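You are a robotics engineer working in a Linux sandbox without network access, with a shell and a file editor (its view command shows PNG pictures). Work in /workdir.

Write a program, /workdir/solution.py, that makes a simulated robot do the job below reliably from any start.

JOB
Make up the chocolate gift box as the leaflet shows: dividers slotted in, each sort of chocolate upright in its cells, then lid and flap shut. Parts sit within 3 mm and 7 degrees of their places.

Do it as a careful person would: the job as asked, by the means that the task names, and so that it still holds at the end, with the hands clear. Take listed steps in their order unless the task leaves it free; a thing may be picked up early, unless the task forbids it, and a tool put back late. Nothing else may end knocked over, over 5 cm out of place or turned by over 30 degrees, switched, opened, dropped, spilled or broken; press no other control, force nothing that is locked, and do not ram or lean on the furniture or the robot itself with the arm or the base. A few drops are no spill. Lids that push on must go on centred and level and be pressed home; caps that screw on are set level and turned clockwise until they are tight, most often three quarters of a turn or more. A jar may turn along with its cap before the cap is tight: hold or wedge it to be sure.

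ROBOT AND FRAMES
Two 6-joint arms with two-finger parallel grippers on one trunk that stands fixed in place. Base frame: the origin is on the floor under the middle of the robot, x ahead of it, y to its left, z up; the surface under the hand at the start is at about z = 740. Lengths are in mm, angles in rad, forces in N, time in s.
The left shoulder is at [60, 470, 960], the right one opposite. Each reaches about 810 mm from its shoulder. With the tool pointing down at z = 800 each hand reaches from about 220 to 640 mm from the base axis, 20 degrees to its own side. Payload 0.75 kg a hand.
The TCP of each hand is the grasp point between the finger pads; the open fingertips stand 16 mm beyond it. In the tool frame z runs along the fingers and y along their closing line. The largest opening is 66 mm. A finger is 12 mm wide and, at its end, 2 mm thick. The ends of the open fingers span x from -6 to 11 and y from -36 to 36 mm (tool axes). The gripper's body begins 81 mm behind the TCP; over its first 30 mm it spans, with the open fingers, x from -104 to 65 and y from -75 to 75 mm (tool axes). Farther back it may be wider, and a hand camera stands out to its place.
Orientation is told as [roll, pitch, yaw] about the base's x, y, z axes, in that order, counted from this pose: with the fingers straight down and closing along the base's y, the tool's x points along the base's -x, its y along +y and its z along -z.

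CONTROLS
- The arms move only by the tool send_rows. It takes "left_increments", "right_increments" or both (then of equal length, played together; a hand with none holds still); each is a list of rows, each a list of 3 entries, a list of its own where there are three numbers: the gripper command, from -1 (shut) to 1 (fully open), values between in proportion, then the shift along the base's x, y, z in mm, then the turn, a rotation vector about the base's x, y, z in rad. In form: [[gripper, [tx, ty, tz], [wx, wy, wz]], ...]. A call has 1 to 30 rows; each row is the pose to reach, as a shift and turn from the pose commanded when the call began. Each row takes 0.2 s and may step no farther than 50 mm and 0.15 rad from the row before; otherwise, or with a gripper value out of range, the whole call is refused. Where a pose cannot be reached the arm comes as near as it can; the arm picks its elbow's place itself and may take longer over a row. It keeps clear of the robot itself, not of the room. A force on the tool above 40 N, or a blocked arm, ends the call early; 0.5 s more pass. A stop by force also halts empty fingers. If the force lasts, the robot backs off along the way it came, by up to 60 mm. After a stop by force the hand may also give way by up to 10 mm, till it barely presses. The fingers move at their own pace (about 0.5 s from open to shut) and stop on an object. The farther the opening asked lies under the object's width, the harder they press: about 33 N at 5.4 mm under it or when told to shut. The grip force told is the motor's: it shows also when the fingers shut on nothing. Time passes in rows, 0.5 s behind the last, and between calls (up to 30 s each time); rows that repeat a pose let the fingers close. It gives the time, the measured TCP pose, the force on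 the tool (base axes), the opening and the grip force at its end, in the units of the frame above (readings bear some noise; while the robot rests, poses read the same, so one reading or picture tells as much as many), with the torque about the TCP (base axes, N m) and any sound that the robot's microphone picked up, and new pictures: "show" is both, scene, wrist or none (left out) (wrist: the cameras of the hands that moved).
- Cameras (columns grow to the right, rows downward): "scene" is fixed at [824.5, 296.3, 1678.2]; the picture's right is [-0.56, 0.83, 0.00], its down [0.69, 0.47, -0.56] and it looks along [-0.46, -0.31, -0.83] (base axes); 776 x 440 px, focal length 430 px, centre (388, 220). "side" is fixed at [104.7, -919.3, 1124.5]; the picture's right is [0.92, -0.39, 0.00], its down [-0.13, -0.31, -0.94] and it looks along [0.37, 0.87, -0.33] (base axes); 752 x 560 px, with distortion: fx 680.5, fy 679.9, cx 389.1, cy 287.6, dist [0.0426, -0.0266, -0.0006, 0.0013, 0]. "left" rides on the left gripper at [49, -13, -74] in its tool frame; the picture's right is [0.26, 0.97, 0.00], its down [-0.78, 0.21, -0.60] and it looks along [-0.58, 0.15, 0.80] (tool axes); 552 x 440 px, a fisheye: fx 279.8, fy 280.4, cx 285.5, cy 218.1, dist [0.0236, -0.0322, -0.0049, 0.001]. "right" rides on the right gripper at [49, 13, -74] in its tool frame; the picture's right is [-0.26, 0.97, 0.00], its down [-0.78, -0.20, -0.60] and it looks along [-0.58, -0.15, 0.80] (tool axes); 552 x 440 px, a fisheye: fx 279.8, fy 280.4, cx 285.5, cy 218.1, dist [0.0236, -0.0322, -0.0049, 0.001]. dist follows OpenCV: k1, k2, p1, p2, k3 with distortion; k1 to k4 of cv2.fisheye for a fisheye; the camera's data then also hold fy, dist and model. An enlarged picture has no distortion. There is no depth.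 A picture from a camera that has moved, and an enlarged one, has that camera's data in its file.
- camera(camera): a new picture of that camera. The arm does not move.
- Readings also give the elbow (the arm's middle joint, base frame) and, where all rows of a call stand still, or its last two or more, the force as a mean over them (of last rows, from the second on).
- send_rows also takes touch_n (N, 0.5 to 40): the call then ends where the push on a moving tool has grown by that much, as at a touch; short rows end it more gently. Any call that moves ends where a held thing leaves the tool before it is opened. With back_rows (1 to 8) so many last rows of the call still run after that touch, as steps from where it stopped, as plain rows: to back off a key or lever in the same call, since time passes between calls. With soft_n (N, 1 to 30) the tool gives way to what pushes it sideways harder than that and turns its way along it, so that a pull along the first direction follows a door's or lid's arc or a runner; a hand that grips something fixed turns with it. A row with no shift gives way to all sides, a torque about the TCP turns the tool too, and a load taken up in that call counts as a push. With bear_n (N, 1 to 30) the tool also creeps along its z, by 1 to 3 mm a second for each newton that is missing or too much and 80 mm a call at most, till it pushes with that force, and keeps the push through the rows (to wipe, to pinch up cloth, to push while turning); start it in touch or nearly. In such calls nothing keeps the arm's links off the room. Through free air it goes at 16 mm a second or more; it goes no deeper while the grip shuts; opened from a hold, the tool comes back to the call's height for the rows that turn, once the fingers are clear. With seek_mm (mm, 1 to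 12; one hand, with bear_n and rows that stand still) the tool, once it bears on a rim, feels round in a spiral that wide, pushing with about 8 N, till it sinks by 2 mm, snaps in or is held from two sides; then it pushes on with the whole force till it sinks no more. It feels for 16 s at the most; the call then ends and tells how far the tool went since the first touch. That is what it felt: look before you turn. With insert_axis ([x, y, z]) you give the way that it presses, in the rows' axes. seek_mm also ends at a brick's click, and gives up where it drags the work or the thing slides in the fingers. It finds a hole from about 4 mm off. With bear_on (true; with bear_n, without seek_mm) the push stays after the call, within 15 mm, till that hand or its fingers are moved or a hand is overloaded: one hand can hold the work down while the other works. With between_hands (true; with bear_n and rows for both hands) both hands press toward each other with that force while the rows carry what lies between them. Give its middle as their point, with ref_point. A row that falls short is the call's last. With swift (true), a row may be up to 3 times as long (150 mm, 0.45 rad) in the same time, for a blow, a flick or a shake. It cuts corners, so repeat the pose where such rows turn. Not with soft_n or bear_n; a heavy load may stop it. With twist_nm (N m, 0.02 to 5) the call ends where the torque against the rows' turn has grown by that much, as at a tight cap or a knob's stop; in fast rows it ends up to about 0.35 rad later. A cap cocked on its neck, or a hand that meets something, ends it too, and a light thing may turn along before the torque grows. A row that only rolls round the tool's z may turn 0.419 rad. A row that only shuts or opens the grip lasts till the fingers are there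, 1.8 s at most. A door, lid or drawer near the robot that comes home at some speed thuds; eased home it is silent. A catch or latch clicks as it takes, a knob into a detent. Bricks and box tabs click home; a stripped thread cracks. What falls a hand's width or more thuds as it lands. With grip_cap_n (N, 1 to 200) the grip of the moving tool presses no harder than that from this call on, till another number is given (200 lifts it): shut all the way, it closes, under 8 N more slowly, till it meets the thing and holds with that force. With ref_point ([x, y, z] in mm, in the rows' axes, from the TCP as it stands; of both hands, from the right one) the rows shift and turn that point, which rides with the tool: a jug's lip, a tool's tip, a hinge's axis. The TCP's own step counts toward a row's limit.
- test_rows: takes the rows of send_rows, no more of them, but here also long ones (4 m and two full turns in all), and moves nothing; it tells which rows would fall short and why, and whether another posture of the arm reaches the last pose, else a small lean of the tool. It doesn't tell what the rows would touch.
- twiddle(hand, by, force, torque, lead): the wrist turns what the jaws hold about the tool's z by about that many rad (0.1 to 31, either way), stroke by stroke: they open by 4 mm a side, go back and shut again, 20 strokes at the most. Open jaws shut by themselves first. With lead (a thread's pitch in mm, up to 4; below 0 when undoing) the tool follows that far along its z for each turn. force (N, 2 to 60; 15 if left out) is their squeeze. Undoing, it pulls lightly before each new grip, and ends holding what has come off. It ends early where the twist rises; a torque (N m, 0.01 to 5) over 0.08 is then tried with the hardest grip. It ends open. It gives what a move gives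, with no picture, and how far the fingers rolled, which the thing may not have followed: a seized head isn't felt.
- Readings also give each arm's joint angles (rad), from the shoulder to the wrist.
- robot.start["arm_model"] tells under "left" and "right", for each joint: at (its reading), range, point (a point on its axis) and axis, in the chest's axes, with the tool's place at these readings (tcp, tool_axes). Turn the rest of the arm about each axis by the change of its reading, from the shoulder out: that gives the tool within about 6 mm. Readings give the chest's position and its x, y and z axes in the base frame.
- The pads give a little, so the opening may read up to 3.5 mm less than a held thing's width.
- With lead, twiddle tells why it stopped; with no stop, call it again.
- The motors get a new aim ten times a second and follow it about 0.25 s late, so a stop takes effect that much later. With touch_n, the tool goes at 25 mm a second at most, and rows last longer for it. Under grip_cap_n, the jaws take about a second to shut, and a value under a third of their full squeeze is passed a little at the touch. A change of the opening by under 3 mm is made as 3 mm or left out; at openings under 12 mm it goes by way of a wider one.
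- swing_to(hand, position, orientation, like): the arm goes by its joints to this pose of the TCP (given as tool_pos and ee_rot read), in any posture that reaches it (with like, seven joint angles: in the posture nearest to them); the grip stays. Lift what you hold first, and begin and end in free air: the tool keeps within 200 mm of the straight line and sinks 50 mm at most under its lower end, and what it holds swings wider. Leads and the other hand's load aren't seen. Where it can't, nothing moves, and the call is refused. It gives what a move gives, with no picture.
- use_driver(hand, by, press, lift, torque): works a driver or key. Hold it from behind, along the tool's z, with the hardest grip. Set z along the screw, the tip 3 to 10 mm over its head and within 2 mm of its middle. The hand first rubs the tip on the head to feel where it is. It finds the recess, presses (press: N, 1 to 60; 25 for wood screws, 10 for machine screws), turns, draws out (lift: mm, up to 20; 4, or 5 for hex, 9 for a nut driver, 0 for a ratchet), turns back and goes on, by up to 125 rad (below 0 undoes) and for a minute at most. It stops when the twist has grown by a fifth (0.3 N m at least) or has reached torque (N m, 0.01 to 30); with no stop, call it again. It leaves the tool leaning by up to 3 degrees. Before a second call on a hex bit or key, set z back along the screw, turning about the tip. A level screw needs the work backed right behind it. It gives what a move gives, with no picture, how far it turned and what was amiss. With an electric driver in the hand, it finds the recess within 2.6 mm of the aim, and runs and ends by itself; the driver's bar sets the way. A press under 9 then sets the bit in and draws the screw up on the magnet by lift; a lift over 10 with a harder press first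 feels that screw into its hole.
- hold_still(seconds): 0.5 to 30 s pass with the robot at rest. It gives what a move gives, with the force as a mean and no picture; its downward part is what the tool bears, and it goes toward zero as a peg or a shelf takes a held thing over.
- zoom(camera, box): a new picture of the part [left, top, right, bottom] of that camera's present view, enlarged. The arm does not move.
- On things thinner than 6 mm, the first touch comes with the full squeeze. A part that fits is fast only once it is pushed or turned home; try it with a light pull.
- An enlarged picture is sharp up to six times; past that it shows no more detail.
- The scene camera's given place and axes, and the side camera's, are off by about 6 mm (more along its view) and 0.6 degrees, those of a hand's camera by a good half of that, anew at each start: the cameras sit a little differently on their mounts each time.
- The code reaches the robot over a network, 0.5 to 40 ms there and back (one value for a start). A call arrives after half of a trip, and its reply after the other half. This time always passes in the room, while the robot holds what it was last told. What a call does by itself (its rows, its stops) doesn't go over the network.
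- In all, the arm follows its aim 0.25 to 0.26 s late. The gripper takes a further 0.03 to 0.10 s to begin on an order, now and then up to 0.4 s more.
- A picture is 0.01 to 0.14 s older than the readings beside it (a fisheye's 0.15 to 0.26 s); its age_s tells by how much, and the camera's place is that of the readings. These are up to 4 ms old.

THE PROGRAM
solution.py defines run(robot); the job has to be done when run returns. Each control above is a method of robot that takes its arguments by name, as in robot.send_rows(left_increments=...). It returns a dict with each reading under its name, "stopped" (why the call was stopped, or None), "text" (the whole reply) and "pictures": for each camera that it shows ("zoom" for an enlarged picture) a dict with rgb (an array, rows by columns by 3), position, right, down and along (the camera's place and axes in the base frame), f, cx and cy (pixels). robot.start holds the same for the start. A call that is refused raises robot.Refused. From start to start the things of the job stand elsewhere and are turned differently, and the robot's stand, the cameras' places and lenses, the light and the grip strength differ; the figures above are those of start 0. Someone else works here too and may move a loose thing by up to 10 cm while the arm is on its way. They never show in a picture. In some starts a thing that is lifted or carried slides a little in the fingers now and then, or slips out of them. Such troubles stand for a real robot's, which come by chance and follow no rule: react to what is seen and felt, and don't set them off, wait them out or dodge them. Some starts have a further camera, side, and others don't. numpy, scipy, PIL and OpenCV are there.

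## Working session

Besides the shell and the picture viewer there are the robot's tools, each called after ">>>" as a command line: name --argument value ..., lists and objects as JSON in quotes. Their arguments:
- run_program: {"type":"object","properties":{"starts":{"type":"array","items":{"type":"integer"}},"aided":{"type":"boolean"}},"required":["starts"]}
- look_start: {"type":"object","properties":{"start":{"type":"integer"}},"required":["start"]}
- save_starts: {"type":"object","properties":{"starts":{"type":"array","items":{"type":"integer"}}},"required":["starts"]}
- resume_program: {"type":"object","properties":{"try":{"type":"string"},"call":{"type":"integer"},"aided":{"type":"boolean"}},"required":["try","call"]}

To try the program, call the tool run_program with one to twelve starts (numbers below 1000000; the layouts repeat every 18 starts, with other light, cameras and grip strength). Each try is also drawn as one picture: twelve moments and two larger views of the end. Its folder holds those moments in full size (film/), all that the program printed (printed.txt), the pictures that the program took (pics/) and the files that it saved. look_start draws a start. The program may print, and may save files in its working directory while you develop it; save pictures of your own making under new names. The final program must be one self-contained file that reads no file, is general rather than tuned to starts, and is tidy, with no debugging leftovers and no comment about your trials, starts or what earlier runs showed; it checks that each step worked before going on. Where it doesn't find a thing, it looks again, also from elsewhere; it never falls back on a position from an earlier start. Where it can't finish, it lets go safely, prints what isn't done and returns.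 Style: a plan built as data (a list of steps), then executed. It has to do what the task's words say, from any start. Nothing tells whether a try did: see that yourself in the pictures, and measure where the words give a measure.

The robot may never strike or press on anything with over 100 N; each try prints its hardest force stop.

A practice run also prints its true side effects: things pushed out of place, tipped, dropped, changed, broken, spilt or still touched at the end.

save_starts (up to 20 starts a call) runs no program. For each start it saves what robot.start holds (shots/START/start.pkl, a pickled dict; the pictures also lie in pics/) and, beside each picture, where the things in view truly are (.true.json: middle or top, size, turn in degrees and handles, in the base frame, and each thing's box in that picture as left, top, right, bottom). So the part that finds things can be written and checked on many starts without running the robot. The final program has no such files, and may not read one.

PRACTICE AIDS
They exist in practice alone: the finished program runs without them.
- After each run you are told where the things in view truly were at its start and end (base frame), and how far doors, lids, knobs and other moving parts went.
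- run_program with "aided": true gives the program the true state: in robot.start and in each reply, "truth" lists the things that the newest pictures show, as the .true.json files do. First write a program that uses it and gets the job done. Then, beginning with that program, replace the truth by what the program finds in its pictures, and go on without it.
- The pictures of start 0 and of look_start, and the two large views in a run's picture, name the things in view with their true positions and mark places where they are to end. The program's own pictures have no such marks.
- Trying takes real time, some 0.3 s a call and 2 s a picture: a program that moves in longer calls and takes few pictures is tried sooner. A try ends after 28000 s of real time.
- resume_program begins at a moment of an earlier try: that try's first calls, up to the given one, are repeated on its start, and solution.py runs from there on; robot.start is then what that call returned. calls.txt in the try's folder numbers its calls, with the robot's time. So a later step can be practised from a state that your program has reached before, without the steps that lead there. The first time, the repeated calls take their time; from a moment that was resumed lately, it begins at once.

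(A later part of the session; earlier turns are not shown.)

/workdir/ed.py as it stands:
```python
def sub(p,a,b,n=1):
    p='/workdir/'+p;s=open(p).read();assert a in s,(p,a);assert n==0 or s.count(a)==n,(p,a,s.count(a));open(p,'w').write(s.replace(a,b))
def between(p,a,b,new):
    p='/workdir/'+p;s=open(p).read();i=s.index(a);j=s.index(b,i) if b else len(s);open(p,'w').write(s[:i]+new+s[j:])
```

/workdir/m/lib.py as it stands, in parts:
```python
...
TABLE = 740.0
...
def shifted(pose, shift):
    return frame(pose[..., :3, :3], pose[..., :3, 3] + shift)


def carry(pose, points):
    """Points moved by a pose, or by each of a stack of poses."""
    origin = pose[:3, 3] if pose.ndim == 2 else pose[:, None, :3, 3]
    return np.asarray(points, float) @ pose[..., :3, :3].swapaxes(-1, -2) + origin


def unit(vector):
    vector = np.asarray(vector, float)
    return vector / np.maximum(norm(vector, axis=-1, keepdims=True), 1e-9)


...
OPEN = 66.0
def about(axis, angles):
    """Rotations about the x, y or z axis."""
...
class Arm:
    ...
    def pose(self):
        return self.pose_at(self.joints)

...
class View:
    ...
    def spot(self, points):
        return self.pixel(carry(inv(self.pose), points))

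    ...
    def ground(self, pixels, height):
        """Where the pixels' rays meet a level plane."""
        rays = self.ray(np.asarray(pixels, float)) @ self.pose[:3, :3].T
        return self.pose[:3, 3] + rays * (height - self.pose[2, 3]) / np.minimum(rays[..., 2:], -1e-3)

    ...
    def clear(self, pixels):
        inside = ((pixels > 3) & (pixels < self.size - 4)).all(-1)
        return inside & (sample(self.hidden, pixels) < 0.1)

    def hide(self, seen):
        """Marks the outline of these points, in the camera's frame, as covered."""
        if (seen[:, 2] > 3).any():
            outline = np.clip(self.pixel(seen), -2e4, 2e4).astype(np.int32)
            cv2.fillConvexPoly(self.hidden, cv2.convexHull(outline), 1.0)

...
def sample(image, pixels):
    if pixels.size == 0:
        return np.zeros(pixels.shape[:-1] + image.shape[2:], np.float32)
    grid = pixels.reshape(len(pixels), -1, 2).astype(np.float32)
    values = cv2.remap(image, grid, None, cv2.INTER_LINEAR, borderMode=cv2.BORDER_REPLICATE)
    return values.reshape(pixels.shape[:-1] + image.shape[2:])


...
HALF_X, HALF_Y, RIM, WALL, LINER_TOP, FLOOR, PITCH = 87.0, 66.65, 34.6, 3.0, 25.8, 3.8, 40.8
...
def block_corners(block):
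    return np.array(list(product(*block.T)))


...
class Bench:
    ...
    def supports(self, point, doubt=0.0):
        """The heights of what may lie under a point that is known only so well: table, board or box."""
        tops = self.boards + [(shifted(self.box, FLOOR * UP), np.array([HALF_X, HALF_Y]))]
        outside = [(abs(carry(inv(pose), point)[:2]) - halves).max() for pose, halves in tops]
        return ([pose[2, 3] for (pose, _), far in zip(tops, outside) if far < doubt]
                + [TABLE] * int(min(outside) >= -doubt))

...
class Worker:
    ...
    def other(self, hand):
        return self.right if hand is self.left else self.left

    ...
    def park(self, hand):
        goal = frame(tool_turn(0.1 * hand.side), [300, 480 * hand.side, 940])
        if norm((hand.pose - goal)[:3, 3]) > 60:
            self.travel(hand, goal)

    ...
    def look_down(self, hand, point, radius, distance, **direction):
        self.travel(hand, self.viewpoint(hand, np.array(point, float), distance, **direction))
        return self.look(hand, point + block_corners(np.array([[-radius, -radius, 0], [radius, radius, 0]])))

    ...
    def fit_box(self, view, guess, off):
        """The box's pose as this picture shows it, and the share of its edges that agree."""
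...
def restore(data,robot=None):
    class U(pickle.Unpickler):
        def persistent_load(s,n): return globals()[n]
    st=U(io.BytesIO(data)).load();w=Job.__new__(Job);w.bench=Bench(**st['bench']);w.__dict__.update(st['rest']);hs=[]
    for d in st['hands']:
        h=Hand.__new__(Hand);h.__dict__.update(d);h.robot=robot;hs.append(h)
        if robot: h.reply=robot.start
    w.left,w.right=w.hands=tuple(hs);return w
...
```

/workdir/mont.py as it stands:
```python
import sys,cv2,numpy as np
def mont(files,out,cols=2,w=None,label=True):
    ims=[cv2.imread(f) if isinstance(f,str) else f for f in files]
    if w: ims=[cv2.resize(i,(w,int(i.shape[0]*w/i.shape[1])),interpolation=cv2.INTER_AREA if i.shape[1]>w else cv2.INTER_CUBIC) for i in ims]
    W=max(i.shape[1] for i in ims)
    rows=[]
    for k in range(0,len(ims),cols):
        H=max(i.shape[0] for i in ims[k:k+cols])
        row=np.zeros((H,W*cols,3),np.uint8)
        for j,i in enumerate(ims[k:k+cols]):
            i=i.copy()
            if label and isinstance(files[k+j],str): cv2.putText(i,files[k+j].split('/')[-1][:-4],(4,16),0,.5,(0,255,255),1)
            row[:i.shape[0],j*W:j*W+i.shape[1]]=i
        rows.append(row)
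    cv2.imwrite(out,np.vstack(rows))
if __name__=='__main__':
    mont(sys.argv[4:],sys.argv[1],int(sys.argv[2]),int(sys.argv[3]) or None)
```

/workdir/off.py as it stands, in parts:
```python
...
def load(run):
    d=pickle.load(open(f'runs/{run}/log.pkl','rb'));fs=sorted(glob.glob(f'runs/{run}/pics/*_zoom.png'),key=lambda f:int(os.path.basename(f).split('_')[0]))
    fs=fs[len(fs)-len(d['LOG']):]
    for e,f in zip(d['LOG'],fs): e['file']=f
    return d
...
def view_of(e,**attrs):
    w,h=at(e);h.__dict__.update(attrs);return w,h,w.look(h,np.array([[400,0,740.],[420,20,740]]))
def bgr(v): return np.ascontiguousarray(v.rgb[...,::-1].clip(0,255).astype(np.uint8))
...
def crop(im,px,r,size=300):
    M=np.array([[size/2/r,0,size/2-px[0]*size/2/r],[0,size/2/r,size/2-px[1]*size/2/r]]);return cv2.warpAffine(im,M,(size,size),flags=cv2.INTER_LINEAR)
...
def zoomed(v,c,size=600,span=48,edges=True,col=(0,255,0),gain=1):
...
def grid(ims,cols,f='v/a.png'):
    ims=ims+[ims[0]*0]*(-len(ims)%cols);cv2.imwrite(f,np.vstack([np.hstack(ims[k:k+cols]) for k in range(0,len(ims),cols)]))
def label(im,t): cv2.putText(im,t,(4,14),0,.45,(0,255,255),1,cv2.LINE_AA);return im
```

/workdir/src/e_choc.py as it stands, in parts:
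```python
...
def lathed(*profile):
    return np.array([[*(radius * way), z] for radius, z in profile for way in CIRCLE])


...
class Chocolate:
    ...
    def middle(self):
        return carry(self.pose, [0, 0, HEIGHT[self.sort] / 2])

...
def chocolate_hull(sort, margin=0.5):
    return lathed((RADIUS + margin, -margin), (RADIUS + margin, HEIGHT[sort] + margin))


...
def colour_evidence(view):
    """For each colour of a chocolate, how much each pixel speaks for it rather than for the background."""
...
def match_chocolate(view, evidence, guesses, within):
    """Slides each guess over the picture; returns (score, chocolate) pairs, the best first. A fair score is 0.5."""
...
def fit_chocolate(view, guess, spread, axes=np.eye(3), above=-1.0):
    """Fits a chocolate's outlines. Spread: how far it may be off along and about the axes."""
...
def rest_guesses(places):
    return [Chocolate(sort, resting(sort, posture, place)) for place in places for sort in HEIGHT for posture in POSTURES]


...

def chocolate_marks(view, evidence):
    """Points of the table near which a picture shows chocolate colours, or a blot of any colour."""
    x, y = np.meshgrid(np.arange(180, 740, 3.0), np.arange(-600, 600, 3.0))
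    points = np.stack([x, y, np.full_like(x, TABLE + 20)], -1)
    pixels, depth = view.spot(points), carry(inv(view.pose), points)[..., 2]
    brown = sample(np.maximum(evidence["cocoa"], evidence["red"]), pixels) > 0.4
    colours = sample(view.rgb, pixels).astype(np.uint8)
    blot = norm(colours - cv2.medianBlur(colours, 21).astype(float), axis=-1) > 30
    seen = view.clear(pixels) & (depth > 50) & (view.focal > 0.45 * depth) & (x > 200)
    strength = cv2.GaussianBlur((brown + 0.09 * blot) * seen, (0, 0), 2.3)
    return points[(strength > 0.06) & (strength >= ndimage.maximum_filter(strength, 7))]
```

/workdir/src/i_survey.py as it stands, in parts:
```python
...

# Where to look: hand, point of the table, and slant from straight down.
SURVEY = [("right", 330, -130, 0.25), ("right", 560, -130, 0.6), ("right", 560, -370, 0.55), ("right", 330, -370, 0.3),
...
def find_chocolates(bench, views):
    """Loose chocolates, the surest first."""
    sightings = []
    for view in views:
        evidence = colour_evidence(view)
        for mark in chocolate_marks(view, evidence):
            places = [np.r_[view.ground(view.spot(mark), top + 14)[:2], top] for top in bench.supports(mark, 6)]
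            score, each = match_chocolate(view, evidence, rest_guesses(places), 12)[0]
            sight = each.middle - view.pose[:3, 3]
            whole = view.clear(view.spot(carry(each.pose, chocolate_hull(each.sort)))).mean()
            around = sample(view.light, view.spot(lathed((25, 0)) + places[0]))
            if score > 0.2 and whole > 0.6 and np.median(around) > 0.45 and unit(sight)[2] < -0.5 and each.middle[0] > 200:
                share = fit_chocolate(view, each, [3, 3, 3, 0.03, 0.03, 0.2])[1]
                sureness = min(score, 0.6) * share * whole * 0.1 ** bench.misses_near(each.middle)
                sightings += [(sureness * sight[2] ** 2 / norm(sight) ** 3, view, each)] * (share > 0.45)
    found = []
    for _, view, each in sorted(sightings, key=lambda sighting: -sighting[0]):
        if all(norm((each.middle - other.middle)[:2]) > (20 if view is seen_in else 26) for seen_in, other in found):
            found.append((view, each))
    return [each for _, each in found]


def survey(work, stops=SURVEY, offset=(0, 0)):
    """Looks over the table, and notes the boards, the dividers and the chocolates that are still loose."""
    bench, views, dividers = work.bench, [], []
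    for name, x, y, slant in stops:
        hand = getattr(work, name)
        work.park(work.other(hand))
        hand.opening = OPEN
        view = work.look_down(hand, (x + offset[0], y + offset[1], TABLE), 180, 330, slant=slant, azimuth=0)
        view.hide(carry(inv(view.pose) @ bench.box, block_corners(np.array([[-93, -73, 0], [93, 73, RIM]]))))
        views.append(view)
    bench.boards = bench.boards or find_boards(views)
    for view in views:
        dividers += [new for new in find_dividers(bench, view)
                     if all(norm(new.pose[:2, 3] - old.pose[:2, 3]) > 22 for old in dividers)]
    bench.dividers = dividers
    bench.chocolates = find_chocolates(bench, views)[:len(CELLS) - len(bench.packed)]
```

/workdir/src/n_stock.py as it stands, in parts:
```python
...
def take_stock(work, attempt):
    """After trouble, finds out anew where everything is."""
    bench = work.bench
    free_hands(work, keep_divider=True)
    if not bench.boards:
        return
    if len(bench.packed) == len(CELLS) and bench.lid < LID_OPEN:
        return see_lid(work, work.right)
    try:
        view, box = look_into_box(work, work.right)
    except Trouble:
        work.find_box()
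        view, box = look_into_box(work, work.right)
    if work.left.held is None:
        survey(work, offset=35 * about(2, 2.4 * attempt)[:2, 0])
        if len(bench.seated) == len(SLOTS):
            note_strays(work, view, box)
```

```bash
cd /workdir && cat > t39.py <<'E'
# strengths of marks at true chocolates (best over views)
import sys
exec(open('off.py').read())
def strength(view,evidence):
    x, y = np.meshgrid(np.arange(180, 740, 3.0), np.arange(-600, 600, 3.0))
    points = np.stack([x, y, np.full_like(x, TABLE + 20)], -1)
    pixels, depth = view.spot(points), carry(inv(view.pose), points)[..., 2]
    brown = sample(np.maximum(evidence["cocoa"], evidence["red"]), pixels)
    seen = view.clear(pixels) & (depth > 50) & (view.focal > 0.45 * depth) & (x > 200)
    return points,[cv2.GaussianBlur(((brown>t) * seen).astype(np.float32), (0, 0), 2.3) for t in (.4,0,-.4)]
for run in sys.argv[1:]:
    d=load(run);L=d['LOG']
    for first in [e['n'] for e in L if 'survey' in e['stack'] and (e['n']==0 or 'survey' not in L[e['n']-1]['stack'])]:
        views=[];es=[]
        for e in L[first:]:
            if 'survey' not in e['stack']: break
            w,h,v=view_of(e);es.append(e)
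            v.hide(carry(inv(v.pose) @ w.bench.box, block_corners(np.array([[-93, -73, 0], [93, 73, RIM]]))));views.append(v)
        b=w.bench
        tr={tuple(t['centre']):t for e in es for t in e['truth'] or [] if t['name'].endswith('chocolate') and (abs(carry(inv(b.box),t['centre'])[:2])>[85,65]).any()}
        S=[strength(v,colour_evidence(v)) for v in views];out=[]
        for t in tr.values():
            s=np.max([[m[norm(p[...,:2]-t['centre'][:2],axis=-1)<22].max() for m in ms] for p,ms in S],0)
            if s[0]<.15: out.append((t['name'][:4],t['centre'],t['tilt'],(s*100).round()))
        n=[sum(((ms[k]>th)&(ms[k]>=ndimage.maximum_filter(ms[k],7))).sum() for p,ms in S) for k,th in ((0,.06),(0,.03),(1,.06),(2,.06),(2,.15))]
        print(run,first,n,out)
E
python3 t39.py 032_start0 032_start17 032_start5 032_start12 2>&1 | sed 's/np.int64//g'
```

```text
032_start0 11 [(33), (41), (36), (37), (34)] [('star', [287.0, -111.0, 752.0], 180, array([0., 0., 0.], dtype=float32)), ('star', [382.0, -315.0, 767.0], 0, array([15., 18., 24.], dtype=float32))]
032_start0 170 [(10), (13), (14), (22), (15)] []
032_start0 179 [(7), (12), (14), (39), (30)] []
032_start17 11 [(35), (43), (40), (44), (34)] [('star', [272.0, -248.0, 752.0], 0, array([ 6., 11., 14.], dtype=float32)), ('star', [360.0, -254.0, 767.0], 0, array([3., 6., 9.], dtype=float32))]
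032_start17 60 [(39), (45), (43), (51), (39)] [('star', [272.0, -248.0, 752.0], 0, array([ 6., 14., 19.], dtype=float32)), ('star', [360.0, -254.0, 767.0], 0, array([ 8.,  8., 18.], dtype=float32))]
032_start17 69 [(34), (45), (42), (45), (33)] [('star', [272.0, -248.0, 752.0], 0, array([ 8., 14., 14.], dtype=float32)), ('star', [360.0, -254.0, 767.0], 0, array([ 6., 13., 20.], dtype=float32))]
032_start17 78 [(35), (45), (40), (44), (34)] [('star', [272.0, -248.0, 752.0], 0, array([12., 21., 28.], dtype=float32)), ('star', [360.0, -254.0, 767.0], 0, array([ 3.,  8., 13.], dtype=float32))]
032_start17 87 [(34), (46), (39), (47), (32)] [('star', [272.0, -248.0, 752.0], 0, array([ 6.,  8., 11.], dtype=float32))]
032_start17 133 [(24), (30), (25), (32), (23)] [('star', [272.0, -248.0, 752.0], 0, array([ 6., 12., 24.], dtype=float32))]
032_start17 155 [(17), (19), (16), (18), (15)] []
032_start17 190 [(8), (11), (9), (13), (8)] []
032_start17 213 [(8), (12), (9), (14), (10)] []
032_start17 236 [(7), (10), (8), (12), (6)] []
032_start17 259 [(9), (10), (12), (12), (9)] []
032_start5 11 [(43), (43), (43), (45), (39)] []
032_start5 124 [(14), (19), (16), (19), (15)] []
032_start5 136 [(15), (16), (17), (17), (13)] []
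032_start5 145 [(12), (15), (14), (15), (12)] []
032_start12 11 [(35), (45), (39), (42), (36)] []
```

```bash
cd /workdir && cat > t40.py <<'E'
# crops of a true chocolate in all survey views: python3 t40.py RUN first x y z ...
import sys
exec(open('off.py').read())
ims=[]
for arg in sys.argv[1:]:
    run,first,x,y,z=arg.split(':');d=load(run);L=d['LOG'];p=np.array([x,y,z],float)
    for e in L[int(first):]:
        if 'survey' not in e['stack']: break
        w,h,v=view_of(e)
        if v.clear(v.spot(p)[None])[0] and carry(inv(v.pose),p)[2]>50:
            r=30*v.focal/norm(p-v.pose[:3,3]);ev=colour_evidence(v)
            ims.append(label(crop(bgr(v),v.spot(p),r,200),f'{run[4:]} {e["n"]}'))
            ims.append(crop(np.dstack([((v.ruddy+.2)*300).clip(0,255),((v.yellow+.2)*300).clip(0,255),(ev['cocoa']+.8)*140]).clip(0,255).astype(np.uint8),v.spot(p),r,200))
grid(ims,8)
E
python3 t40.py 032_start0:11:287:-111:752 032_start0:170:287:-111:752 032_start17:11:272:-248:752 032_start17:11:360:-254:767
```

```text
(no output)
```

View /workdir/v/a.png

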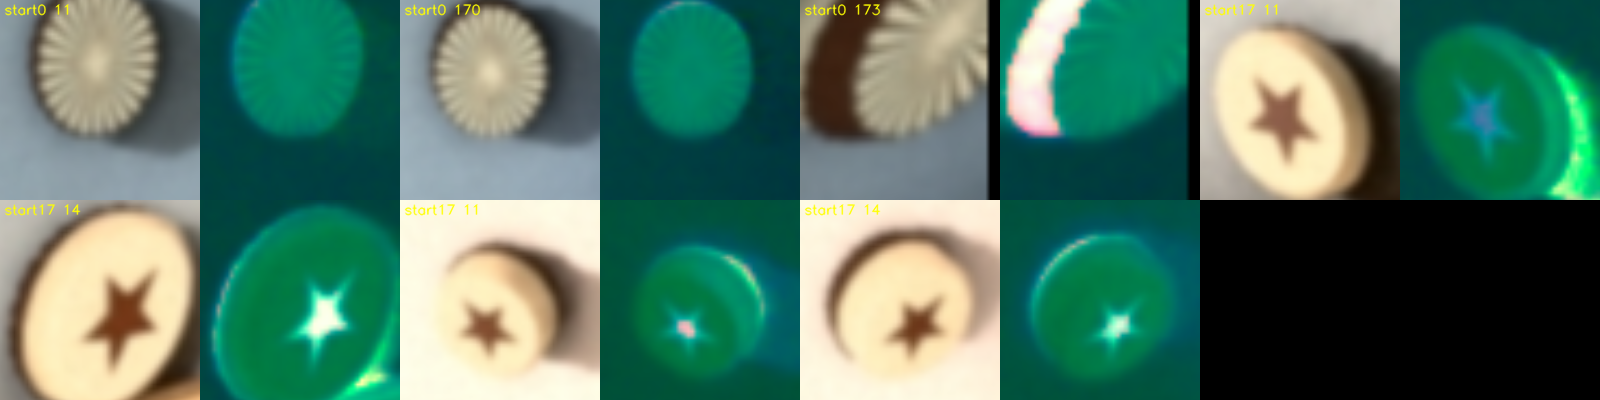

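```bash
cd /workdir && cat ed.py t32.py t34.py && cat > /tmp/p1.py <<'E'
from ed import *
f='src/e_choc.py'
s=open(f).read();k=s.index('def chocolate_marks')
open(f,'w').write(s[:k]+'''def chocolate_marks(view, evidence):
    """Points of the table near which a picture shows chocolate colours."""
    x, y = np.meshgrid(np.arange(180, 740, 3.0), np.arange(-600, 600, 3.0))
    points = np.stack([x, y, np.full_like(x, TABLE + 20)], -1)
    pixels, depth = view.spot(points), carry(inv(view.pose), points)[..., 2]
    brown = sample(np.maximum(evidence["cocoa"], evidence["red"]), pixels) > 0
    seen = view.clear(pixels) & (depth > 50) & (view.focal > 0.45 * depth) & (x > 200)
    strength = cv2.GaussianBlur(np.float32(brown & seen), (0, 0), 2.3)
    return points[(strength > 0.05) & (strength >= ndimage.maximum_filter(strength, 7))]
''')
E
python3 /tmp/p1.py && python3 t38.py 032_start0 032_start17 032_start5 032_start12 | cut -c1-260
```

```text
def sub(p,a,b,n=1):
    p='/workdir/'+p;s=open(p).read();assert a in s,(p,a);assert n==0 or s.count(a)==n,(p,a,s.count(a));open(p,'w').write(s.replace(a,b))
def between(p,a,b,new):
    p='/workdir/'+p;s=open(p).read();i=s.index(a);j=s.index(b,i) if b else len(s);open(p,'w').write(s[:i]+new+s[j:])
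# python3 t32.py RUN n.. : box fits in single pictures (with edges)
import sys
exec(open('off.py').read())
d=load(sys.argv[1]);L=d['LOG'];ims=[]
for n in map(int,sys.argv[2:]):
    w,h,v=view_of(L[n]);b=w.bench
    for off in (6,18):
        box,share=w.fit_box(v,b.box,off);print(n,h.name,off,round(share,2),six_of(inv(b.box)@box)*[1,1,1,57,57,57])
        im=bgr(v);parts=[(m,inv(v.pose)@box@p) for m,p in b.parts()]
        draw_solid(im,v,BOX,b.box,(0,255,255));draw_edges(im,all_edges(v,parts,3,len(parts)-2),[p for _,p in parts]);ims.append(label(im,f'{n} {off} {share:.2f}'))
grid([cv2.resize(i,(480,480)) for i in ims],4)
# python3 t34.py RUN.. : compact divider insertion history (lengthwise/sideways/height)
import sys,re
for run in sys.argv[1:]:
    print(run);line=''
    for l in open(f'runs/{run}/dbg.txt'):
        m=re.match(r'\s+miss \[([^\]]*)\]',l)
        if m: a=[float(x) for x in m.group(1).split()];line+=f' {a[0]:.1f}/{a[1]:.1f}/{a[2]:.0f}'
        elif l.startswith('!!') and 'divider' in l: line+=' !!'
        elif l.startswith('== div'): print('  ',l[3:7],line);line=''
032_start0 11 11 / 12 5s missed [('star', [287.0, -111.0, 752.0], 180)] 
032_start0 170 1 / 1 2s missed [('star', [287.0, -111.0, 752.0], 180)] 
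032_start0 179 4 / 1 3s missed [] [(1, 'star', array([444., 291., 768.])), (2, 'star', array([405., 367., 768.])), (3, 'star', array([453., 336., 768.]))]
032_start17 11 12 / 12 5s missed [] 
032_start17 60 12 / 12 5s missed [] 
032_start17 69 12 / 12 6s missed [] 
032_start17 78 12 / 12 5s missed [] 
032_start17 87 12 / 12 5s missed [] 
032_start17 133 7 / 6 3s missed [('foil', [294.0, 479.0, 921.0], 1), ('foil', [293.0, 479.0, 921.0], 1), ('foil', [293.0, 480.0, 921.0], 1)] []
032_start17 155 4 / 3 2s missed [] []
032_start17 190 2 / 1 1s missed [] []
032_start17 213 3 / 1 1s missed [] [(2, 'star', array([465., 303., 768.]))]
032_start17 236 2 / 1 1s missed [] []
032_start17 259 2 / 1 2s missed [] []
032_start5 11 12 / 12 5s missed [] 
032_start5 124 4 / 4 2s missed [] 
032_start5 136 4 / 4 2s missed [] 
032_start5 145 4 / 4 2s missed [] 
032_start12 11 12 / 12 5s missed [] 
```

```bash
cd /workdir && cat > t41.py <<'E'
# score/share of sightings
import sys
exec(open('off.py').read())
rows=[];ims=[]
for run in sys.argv[1:]:
    d=load(run);L=d['LOG']
    for e in L:
        if 'survey' not in e['stack']: continue
        w,h,view=view_of(e);bench=w.bench
        if not bench.boards: bench.boards=restore(d['CK']['survey'][1]).bench.boards
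        view.hide(carry(inv(view.pose) @ w.bench.box, block_corners(np.array([[-93, -73, 0], [93, 73, RIM]]))))
        evidence = colour_evidence(view)
        for mark in chocolate_marks(view, evidence):
            places = [np.r_[view.ground(view.spot(mark), top + 14)[:2], top] for top in bench.supports(mark, 6)]
            score, each = match_chocolate(view, evidence, rest_guesses(places), 12)[0]
            sight = each.middle - view.pose[:3, 3]
            whole = view.clear(view.spot(carry(each.pose, chocolate_hull(each.sort)))).mean()
            around = sample(view.light, view.spot(lathed((25, 0)) + places[0]))
            if score > 0.2 and whole > 0.6 and np.median(around) > 0.45 and unit(sight)[2] < -0.5 and each.middle[0] > 200:
                share = fit_chocolate(view, each, [3, 3, 3, 0.03, 0.03, 0.2])[1]
                if share>.45:
                    rows.append((each.middle[1]>150,each.sort,score,share))
                    if each.middle[1]>150: ims.append(label(zoomed(view,each,250,edges=False,span=80),f'{score:.2f} {share:.2f}'))
R=np.array([(r[0],r[1]=='star',r[2],r[3]) for r in rows]);np.set_printoptions(precision=2)
print(R[R[:,0]>0][:,2:].T)
for k in (0,1): print(np.percentile(R[(R[:,0]==0)&(R[:,1]==k)][:,2:],[0,5,10,25,50],axis=0).T)
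grid(ims[:12],6)
E
python3 t41.py 032_start0 032_start17
```

```text
[[0.31 0.33 0.23 0.22 1.14 1.27 1.13 1.28 0.21]
 [0.47 0.63 0.47 0.49 0.92 0.94 0.93 0.88 0.48]]
[[0.35 0.59 0.62 0.73 0.87]
 [0.58 0.69 0.73 0.8  0.89]]
[[0.2  0.23 0.28 0.43 0.49]
 [0.53 0.71 0.74 0.79 0.86]]
```

View /workdir/v/a.png

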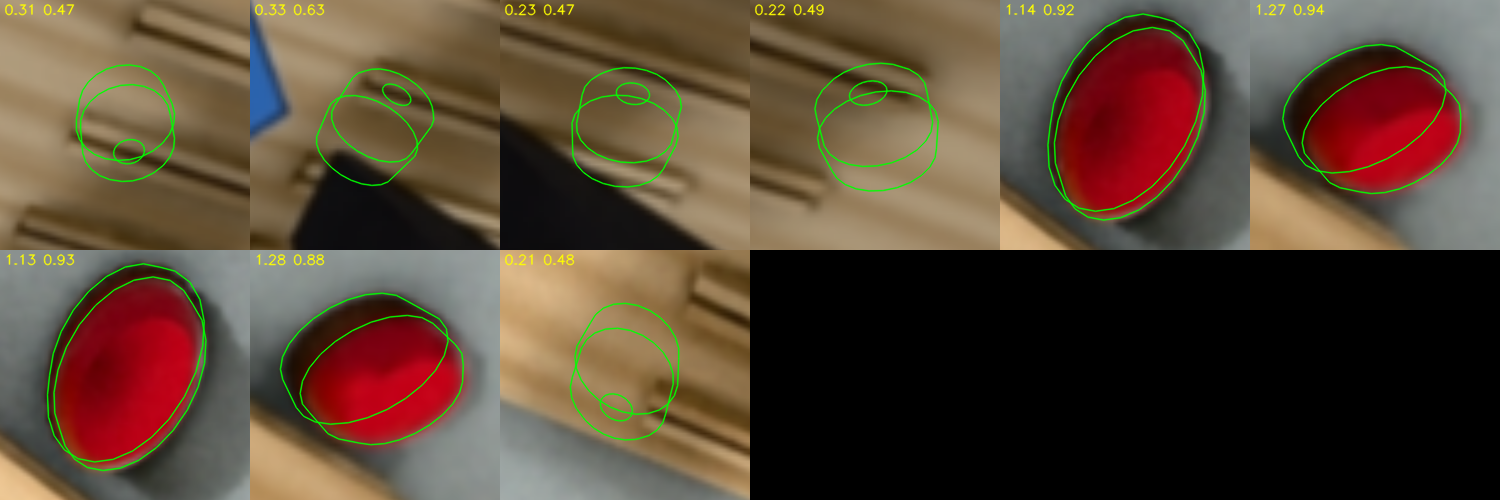

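```bash
cd /workdir && cat > /tmp/p2.py <<'E'
from ed import *
f='src/i_survey.py'
between(f,'# Where to look:','RAIL = ','''# Where to look: hand, point of the table, slant from straight down, and bearing of the sight.
SURVEY = [("right", 560, -130, 0.6, 0), ("right", 560, -370, 0.55, 0), ("right", 330, -370, 0.3, 0),
          ("right", 330, -130, 0.25, 0), ("right", 330, -90, 0.75, 1.2), ("left", 330, 370, 0.5, np.pi),
          ("left", 440, 370, 0.6, 0), ("left", 580, 330, 0.7, 0), ("left", 540, 130, 0.6, 0),
          ("left", 320, 160, 0.3, 0), ("left", 330, -250, 0.8, -1.3)]
''')
sub(f,'''view, each)] * (share > 0.45)''','''view, each)] * (share > max(0.55, 1 - score))''')
between(f,'def survey(','        view.hide(','''def survey(work, attempt=0):
    """Looks over the table, and notes the boards, the dividers and the chocolates that are still loose.

    Each further attempt looks from other places.
    """
    bench, views, dividers = work.bench, [], []
    dx, dy = 35 * min(attempt, 1) * about(2, 2.4 * attempt)[:2, 0]
    for name, x, y, slant, azimuth in SURVEY:
        hand = getattr(work, name)
        work.park(work.other(hand))
        hand.opening = OPEN
        view = work.look_down(hand, (x + dx, y + dy, TABLE), 180, 330, slant=slant, azimuth=azimuth + dy / 100)
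''')
f='src/n_stock.py'
sub(f,'survey(work, offset=35 * about(2, 2.4 * attempt)[:2, 0])','survey(work, attempt)')
E
python3 /tmp/p2.py; cat > t42.py <<'E'
# distribution of first-fit shares in see_box, by caller
import sys,collections
exec(open('off.py').read())
S=collections.defaultdict(list)
for run in sys.argv[1:]:
    d=load(run);L=d['LOG']
    for e in L:
        if 'look_at_box' not in e['stack']: continue
        key=[n for n in e['stack'] if n not in('look','look_at_box','<listcomp>')][0]
        if key!='see_held_divider' and e['n']%3: continue
        w,h,v=view_of(e)
        if key=='see_held_divider': key+=h.name
        box,share=w.fit_box(v,w.bench.box,6)
        best=share
        if share<.85: best=max([share]+[w.fit_box(v,shifted(w.bench.box,w.bench.box[:3,:3]@s),8)[1] for s in ([7,7,0],[-7,7,0],[7,-7,0],[-7,-7,0])])
        S[key].append((share,best))
np.set_printoptions(precision=2)
for k,v in S.items():
    v=np.array(v);print(k,len(v),np.percentile(v[:,1],[0,5,25,50]),'improved',v[v[:,1]-v[:,0]>.04].round(2).tolist())
E
python3 t42.py 032_start0 032_start12
```

```text
see_held_dividerright 75 [0.6  0.74 0.82 0.85] improved [[0.74, 0.9], [0.48, 0.83], [0.59, 0.83], [0.5, 0.6], [0.42, 0.76], [0.55, 0.79], [0.57, 0.86], [0.35, 0.84], [0.34, 0.77], [0.44, 0.82], [0.6, 0.8]]
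see_held_dividerleft 75 [0.79 0.81 0.84 0.87] improved [[0.75, 0.95], [0.54, 0.83], [0.84, 0.94], [0.77, 0.85], [0.65, 0.85], [0.77, 0.87], [0.73, 0.87]]
check_cell 12 [0.85 0.86 0.87 0.89] improved []
set_in_cell 5 [0.86 0.87 0.91 0.93] improved []
look_into_box 1 [0.89 0.89 0.89 0.89] improved []
pinch_to_middle 1 [0.9 0.9 0.9 0.9] improved []
```

```bash
cd /workdir && grep -h "shares" runs/032_start*/dbg.txt | python3 -c "
import sys,numpy as np
a=np.array([eval(l.split('shares')[1])[:2] for l in sys.stdin],float);s=a[...,0]/np.maximum(a[...,1],1)
print(len(a),np.percentile(s,[0,2,10,50],axis=0).T.round(2),np.percentile(a[...,1],[0,2,10,50],axis=0).T, np.percentile(a[...,0].sum(1)/a[...,1].sum(1),[0,2,10,50]))"; python3 t34.py 032_start0 032_start5 032_start12 032_start17; grep -h -B3 -A3 "left the tool" runs/032_start17/dbg.txt | cut -c1-200 | head -20
```

```text
118 [[0.36 0.8  0.84 0.93]
 [0.67 0.69 0.88 0.96]] [[ 62.    69.    86.7  126.  ]
 [ 51.    52.34  56.    60.  ]] [0.50622407 0.8031246  0.86144784 0.93663991]
032_start0
   div0  1.2/3.9/54 !! !! 5.6/6.8/45 1.4/0.2/50 0.8/0.7/37 0.1/0.9/27 0.2/1.1/21 0.2/0.9/26 0.5/0.5/15
   div1  2.3/8.0/53 0.0/0.9/35 0.0/0.2/27 0.4/0.5/16
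   div2  4.2/3.9/47 0.1/0.3/36 2.5/1.0/30 0.8/0.3/37 0.2/2.0/28 0.2/3.8/22 0.2/0.1/26 0.2/3.3/22 0.0/0.3/26 0.2/6.2/23 0.0/0.8/25 0.5/5.5/23 !! 8.8/2.0/43 0.1/0.3/35 0.5/1.4/27 0.5/0.8/14
   div3  3.2/0.8/47 0.9/0.7/36 2.7/1.6/31 1.0/1.4/37 0.4/0.7/25 0.1/0.6/14
   div4  1.4/1.5/47 0.6/0.7/34 0.5/1.3/25 0.3/0.1/15
032_start5
   div0  2.1/3.4/53 0.3/0.6/34 0.6/1.0/30 1.2/0.4/36 0.4/1.1/26 0.1/0.3/14
   div1  3.0/8.4/56 0.3/0.2/35 2.2/1.8/26 0.3/0.5/20 0.2/1.0/27 0.2/0.1/14
   div2  3.3/8.0/44 0.5/1.0/34 0.1/0.3/27 0.0/0.4/15
   div3  2.4/2.1/50 0.4/0.6/35 0.4/0.3/26 0.3/0.2/16
   div4  8.7/6.6/49 0.9/0.9/35 0.4/0.4/26 0.2/0.3/16
032_start12
   div0  2.3/2.8/55 0.0/1.0/36 0.4/0.9/27 0.5/0.4/13
   div1  2.0/7.9/55 0.3/0.6/35 1.2/0.2/30 1.1/0.6/35 3.1/0.8/31 0.8/0.4/35 1.1/0.7/30 1.6/0.8/35 2.2/1.5/31 1.3/0.9/36 2.5/1.2/31 0.8/0.4/35 !! 2.3/0.6/58 0.7/0.7/34 0.2/0.1/26 0.5/0.8/14
   div2  0.3/0.9/49 0.1/0.5/35 0.3/2.7/24 0.0/1.1/28 0.1/0.4/17
   div3  0.9/3.2/49 0.3/0.6/34 0.3/0.2/26 0.2/0.6/14
   div4  4.5/3.3/52 0.4/2.3/34 0.6/2.0/26 0.3/0.4/16
032_start17
   div0  6.1/5.5/51 0.3/0.2/35 0.0/0.3/26 0.3/0.1/14
   div1  4.6/8.5/50 0.6/0.7/34 0.1/1.2/26 0.3/0.5/14
   div2  1.0/3.1/44 1.2/0.5/35 0.0/0.3/26 0.0/0.6/15
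   div3  4.9/4.8/47 0.5/1.2/35 0.5/0.2/24 0.1/0.1/16
   div4  !! !! !! !! 5.8/1.2/46 0.5/0.2/34 0.4/0.6/26 0.3/0.3/15
   placed 5 foil [-0.2 -1.9] 1.0 1.09 [('foil', [315.0, 47.0, 757.0], 0)]
      settle left 4 [0.7 1.  4.4] call 470
      settle left 2 [0.3 0.4 3. ] call 472
!! Trouble('the left arm stopped: stopped in row 5 (left hand): the held thing left the tool; the commanded pose is now the measured one') ['pack_chocolate', 'settle_cell', 'pinch_to_middle', 'f', 'gr
    1007.2 heard: thud
== choc6 call 496 pic 141 t 1016.7 real 865 cpu 52
   see star [ 274.3 -249.1  752.6] [-0.  0.  1.] 1.2396822451858043 2.0 ('right', np.float64(7.0), 44)
--
   placed 7 nut [-0.1 -1.8] 0.99 1.05 [('nut ', [383.0, 5.0, 756.0], 0)]
      settle left 3 [0.7 0.3 5.5] call 569
      settle left 4 [0.8 2.  4.9] call 573
!! Trouble('the left arm stopped: stopped in row 7 (left hand): the held thing left the tool; the commanded pose is now the measured one') ['pack_chocolate', 'settle_cell', 'pinch_to_middle', 'f', 'gr
== choc9 call 597 pic 163 t 1214.9 real 1028 cpu 60
   see foil [298.7 480.3 753.7] [0. 0. 1.] -0.8823421520409056 2.4 ('left', np.float64(7.0), 44)
      settle left 1 [0.7 0.4 8.6] call 600
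```

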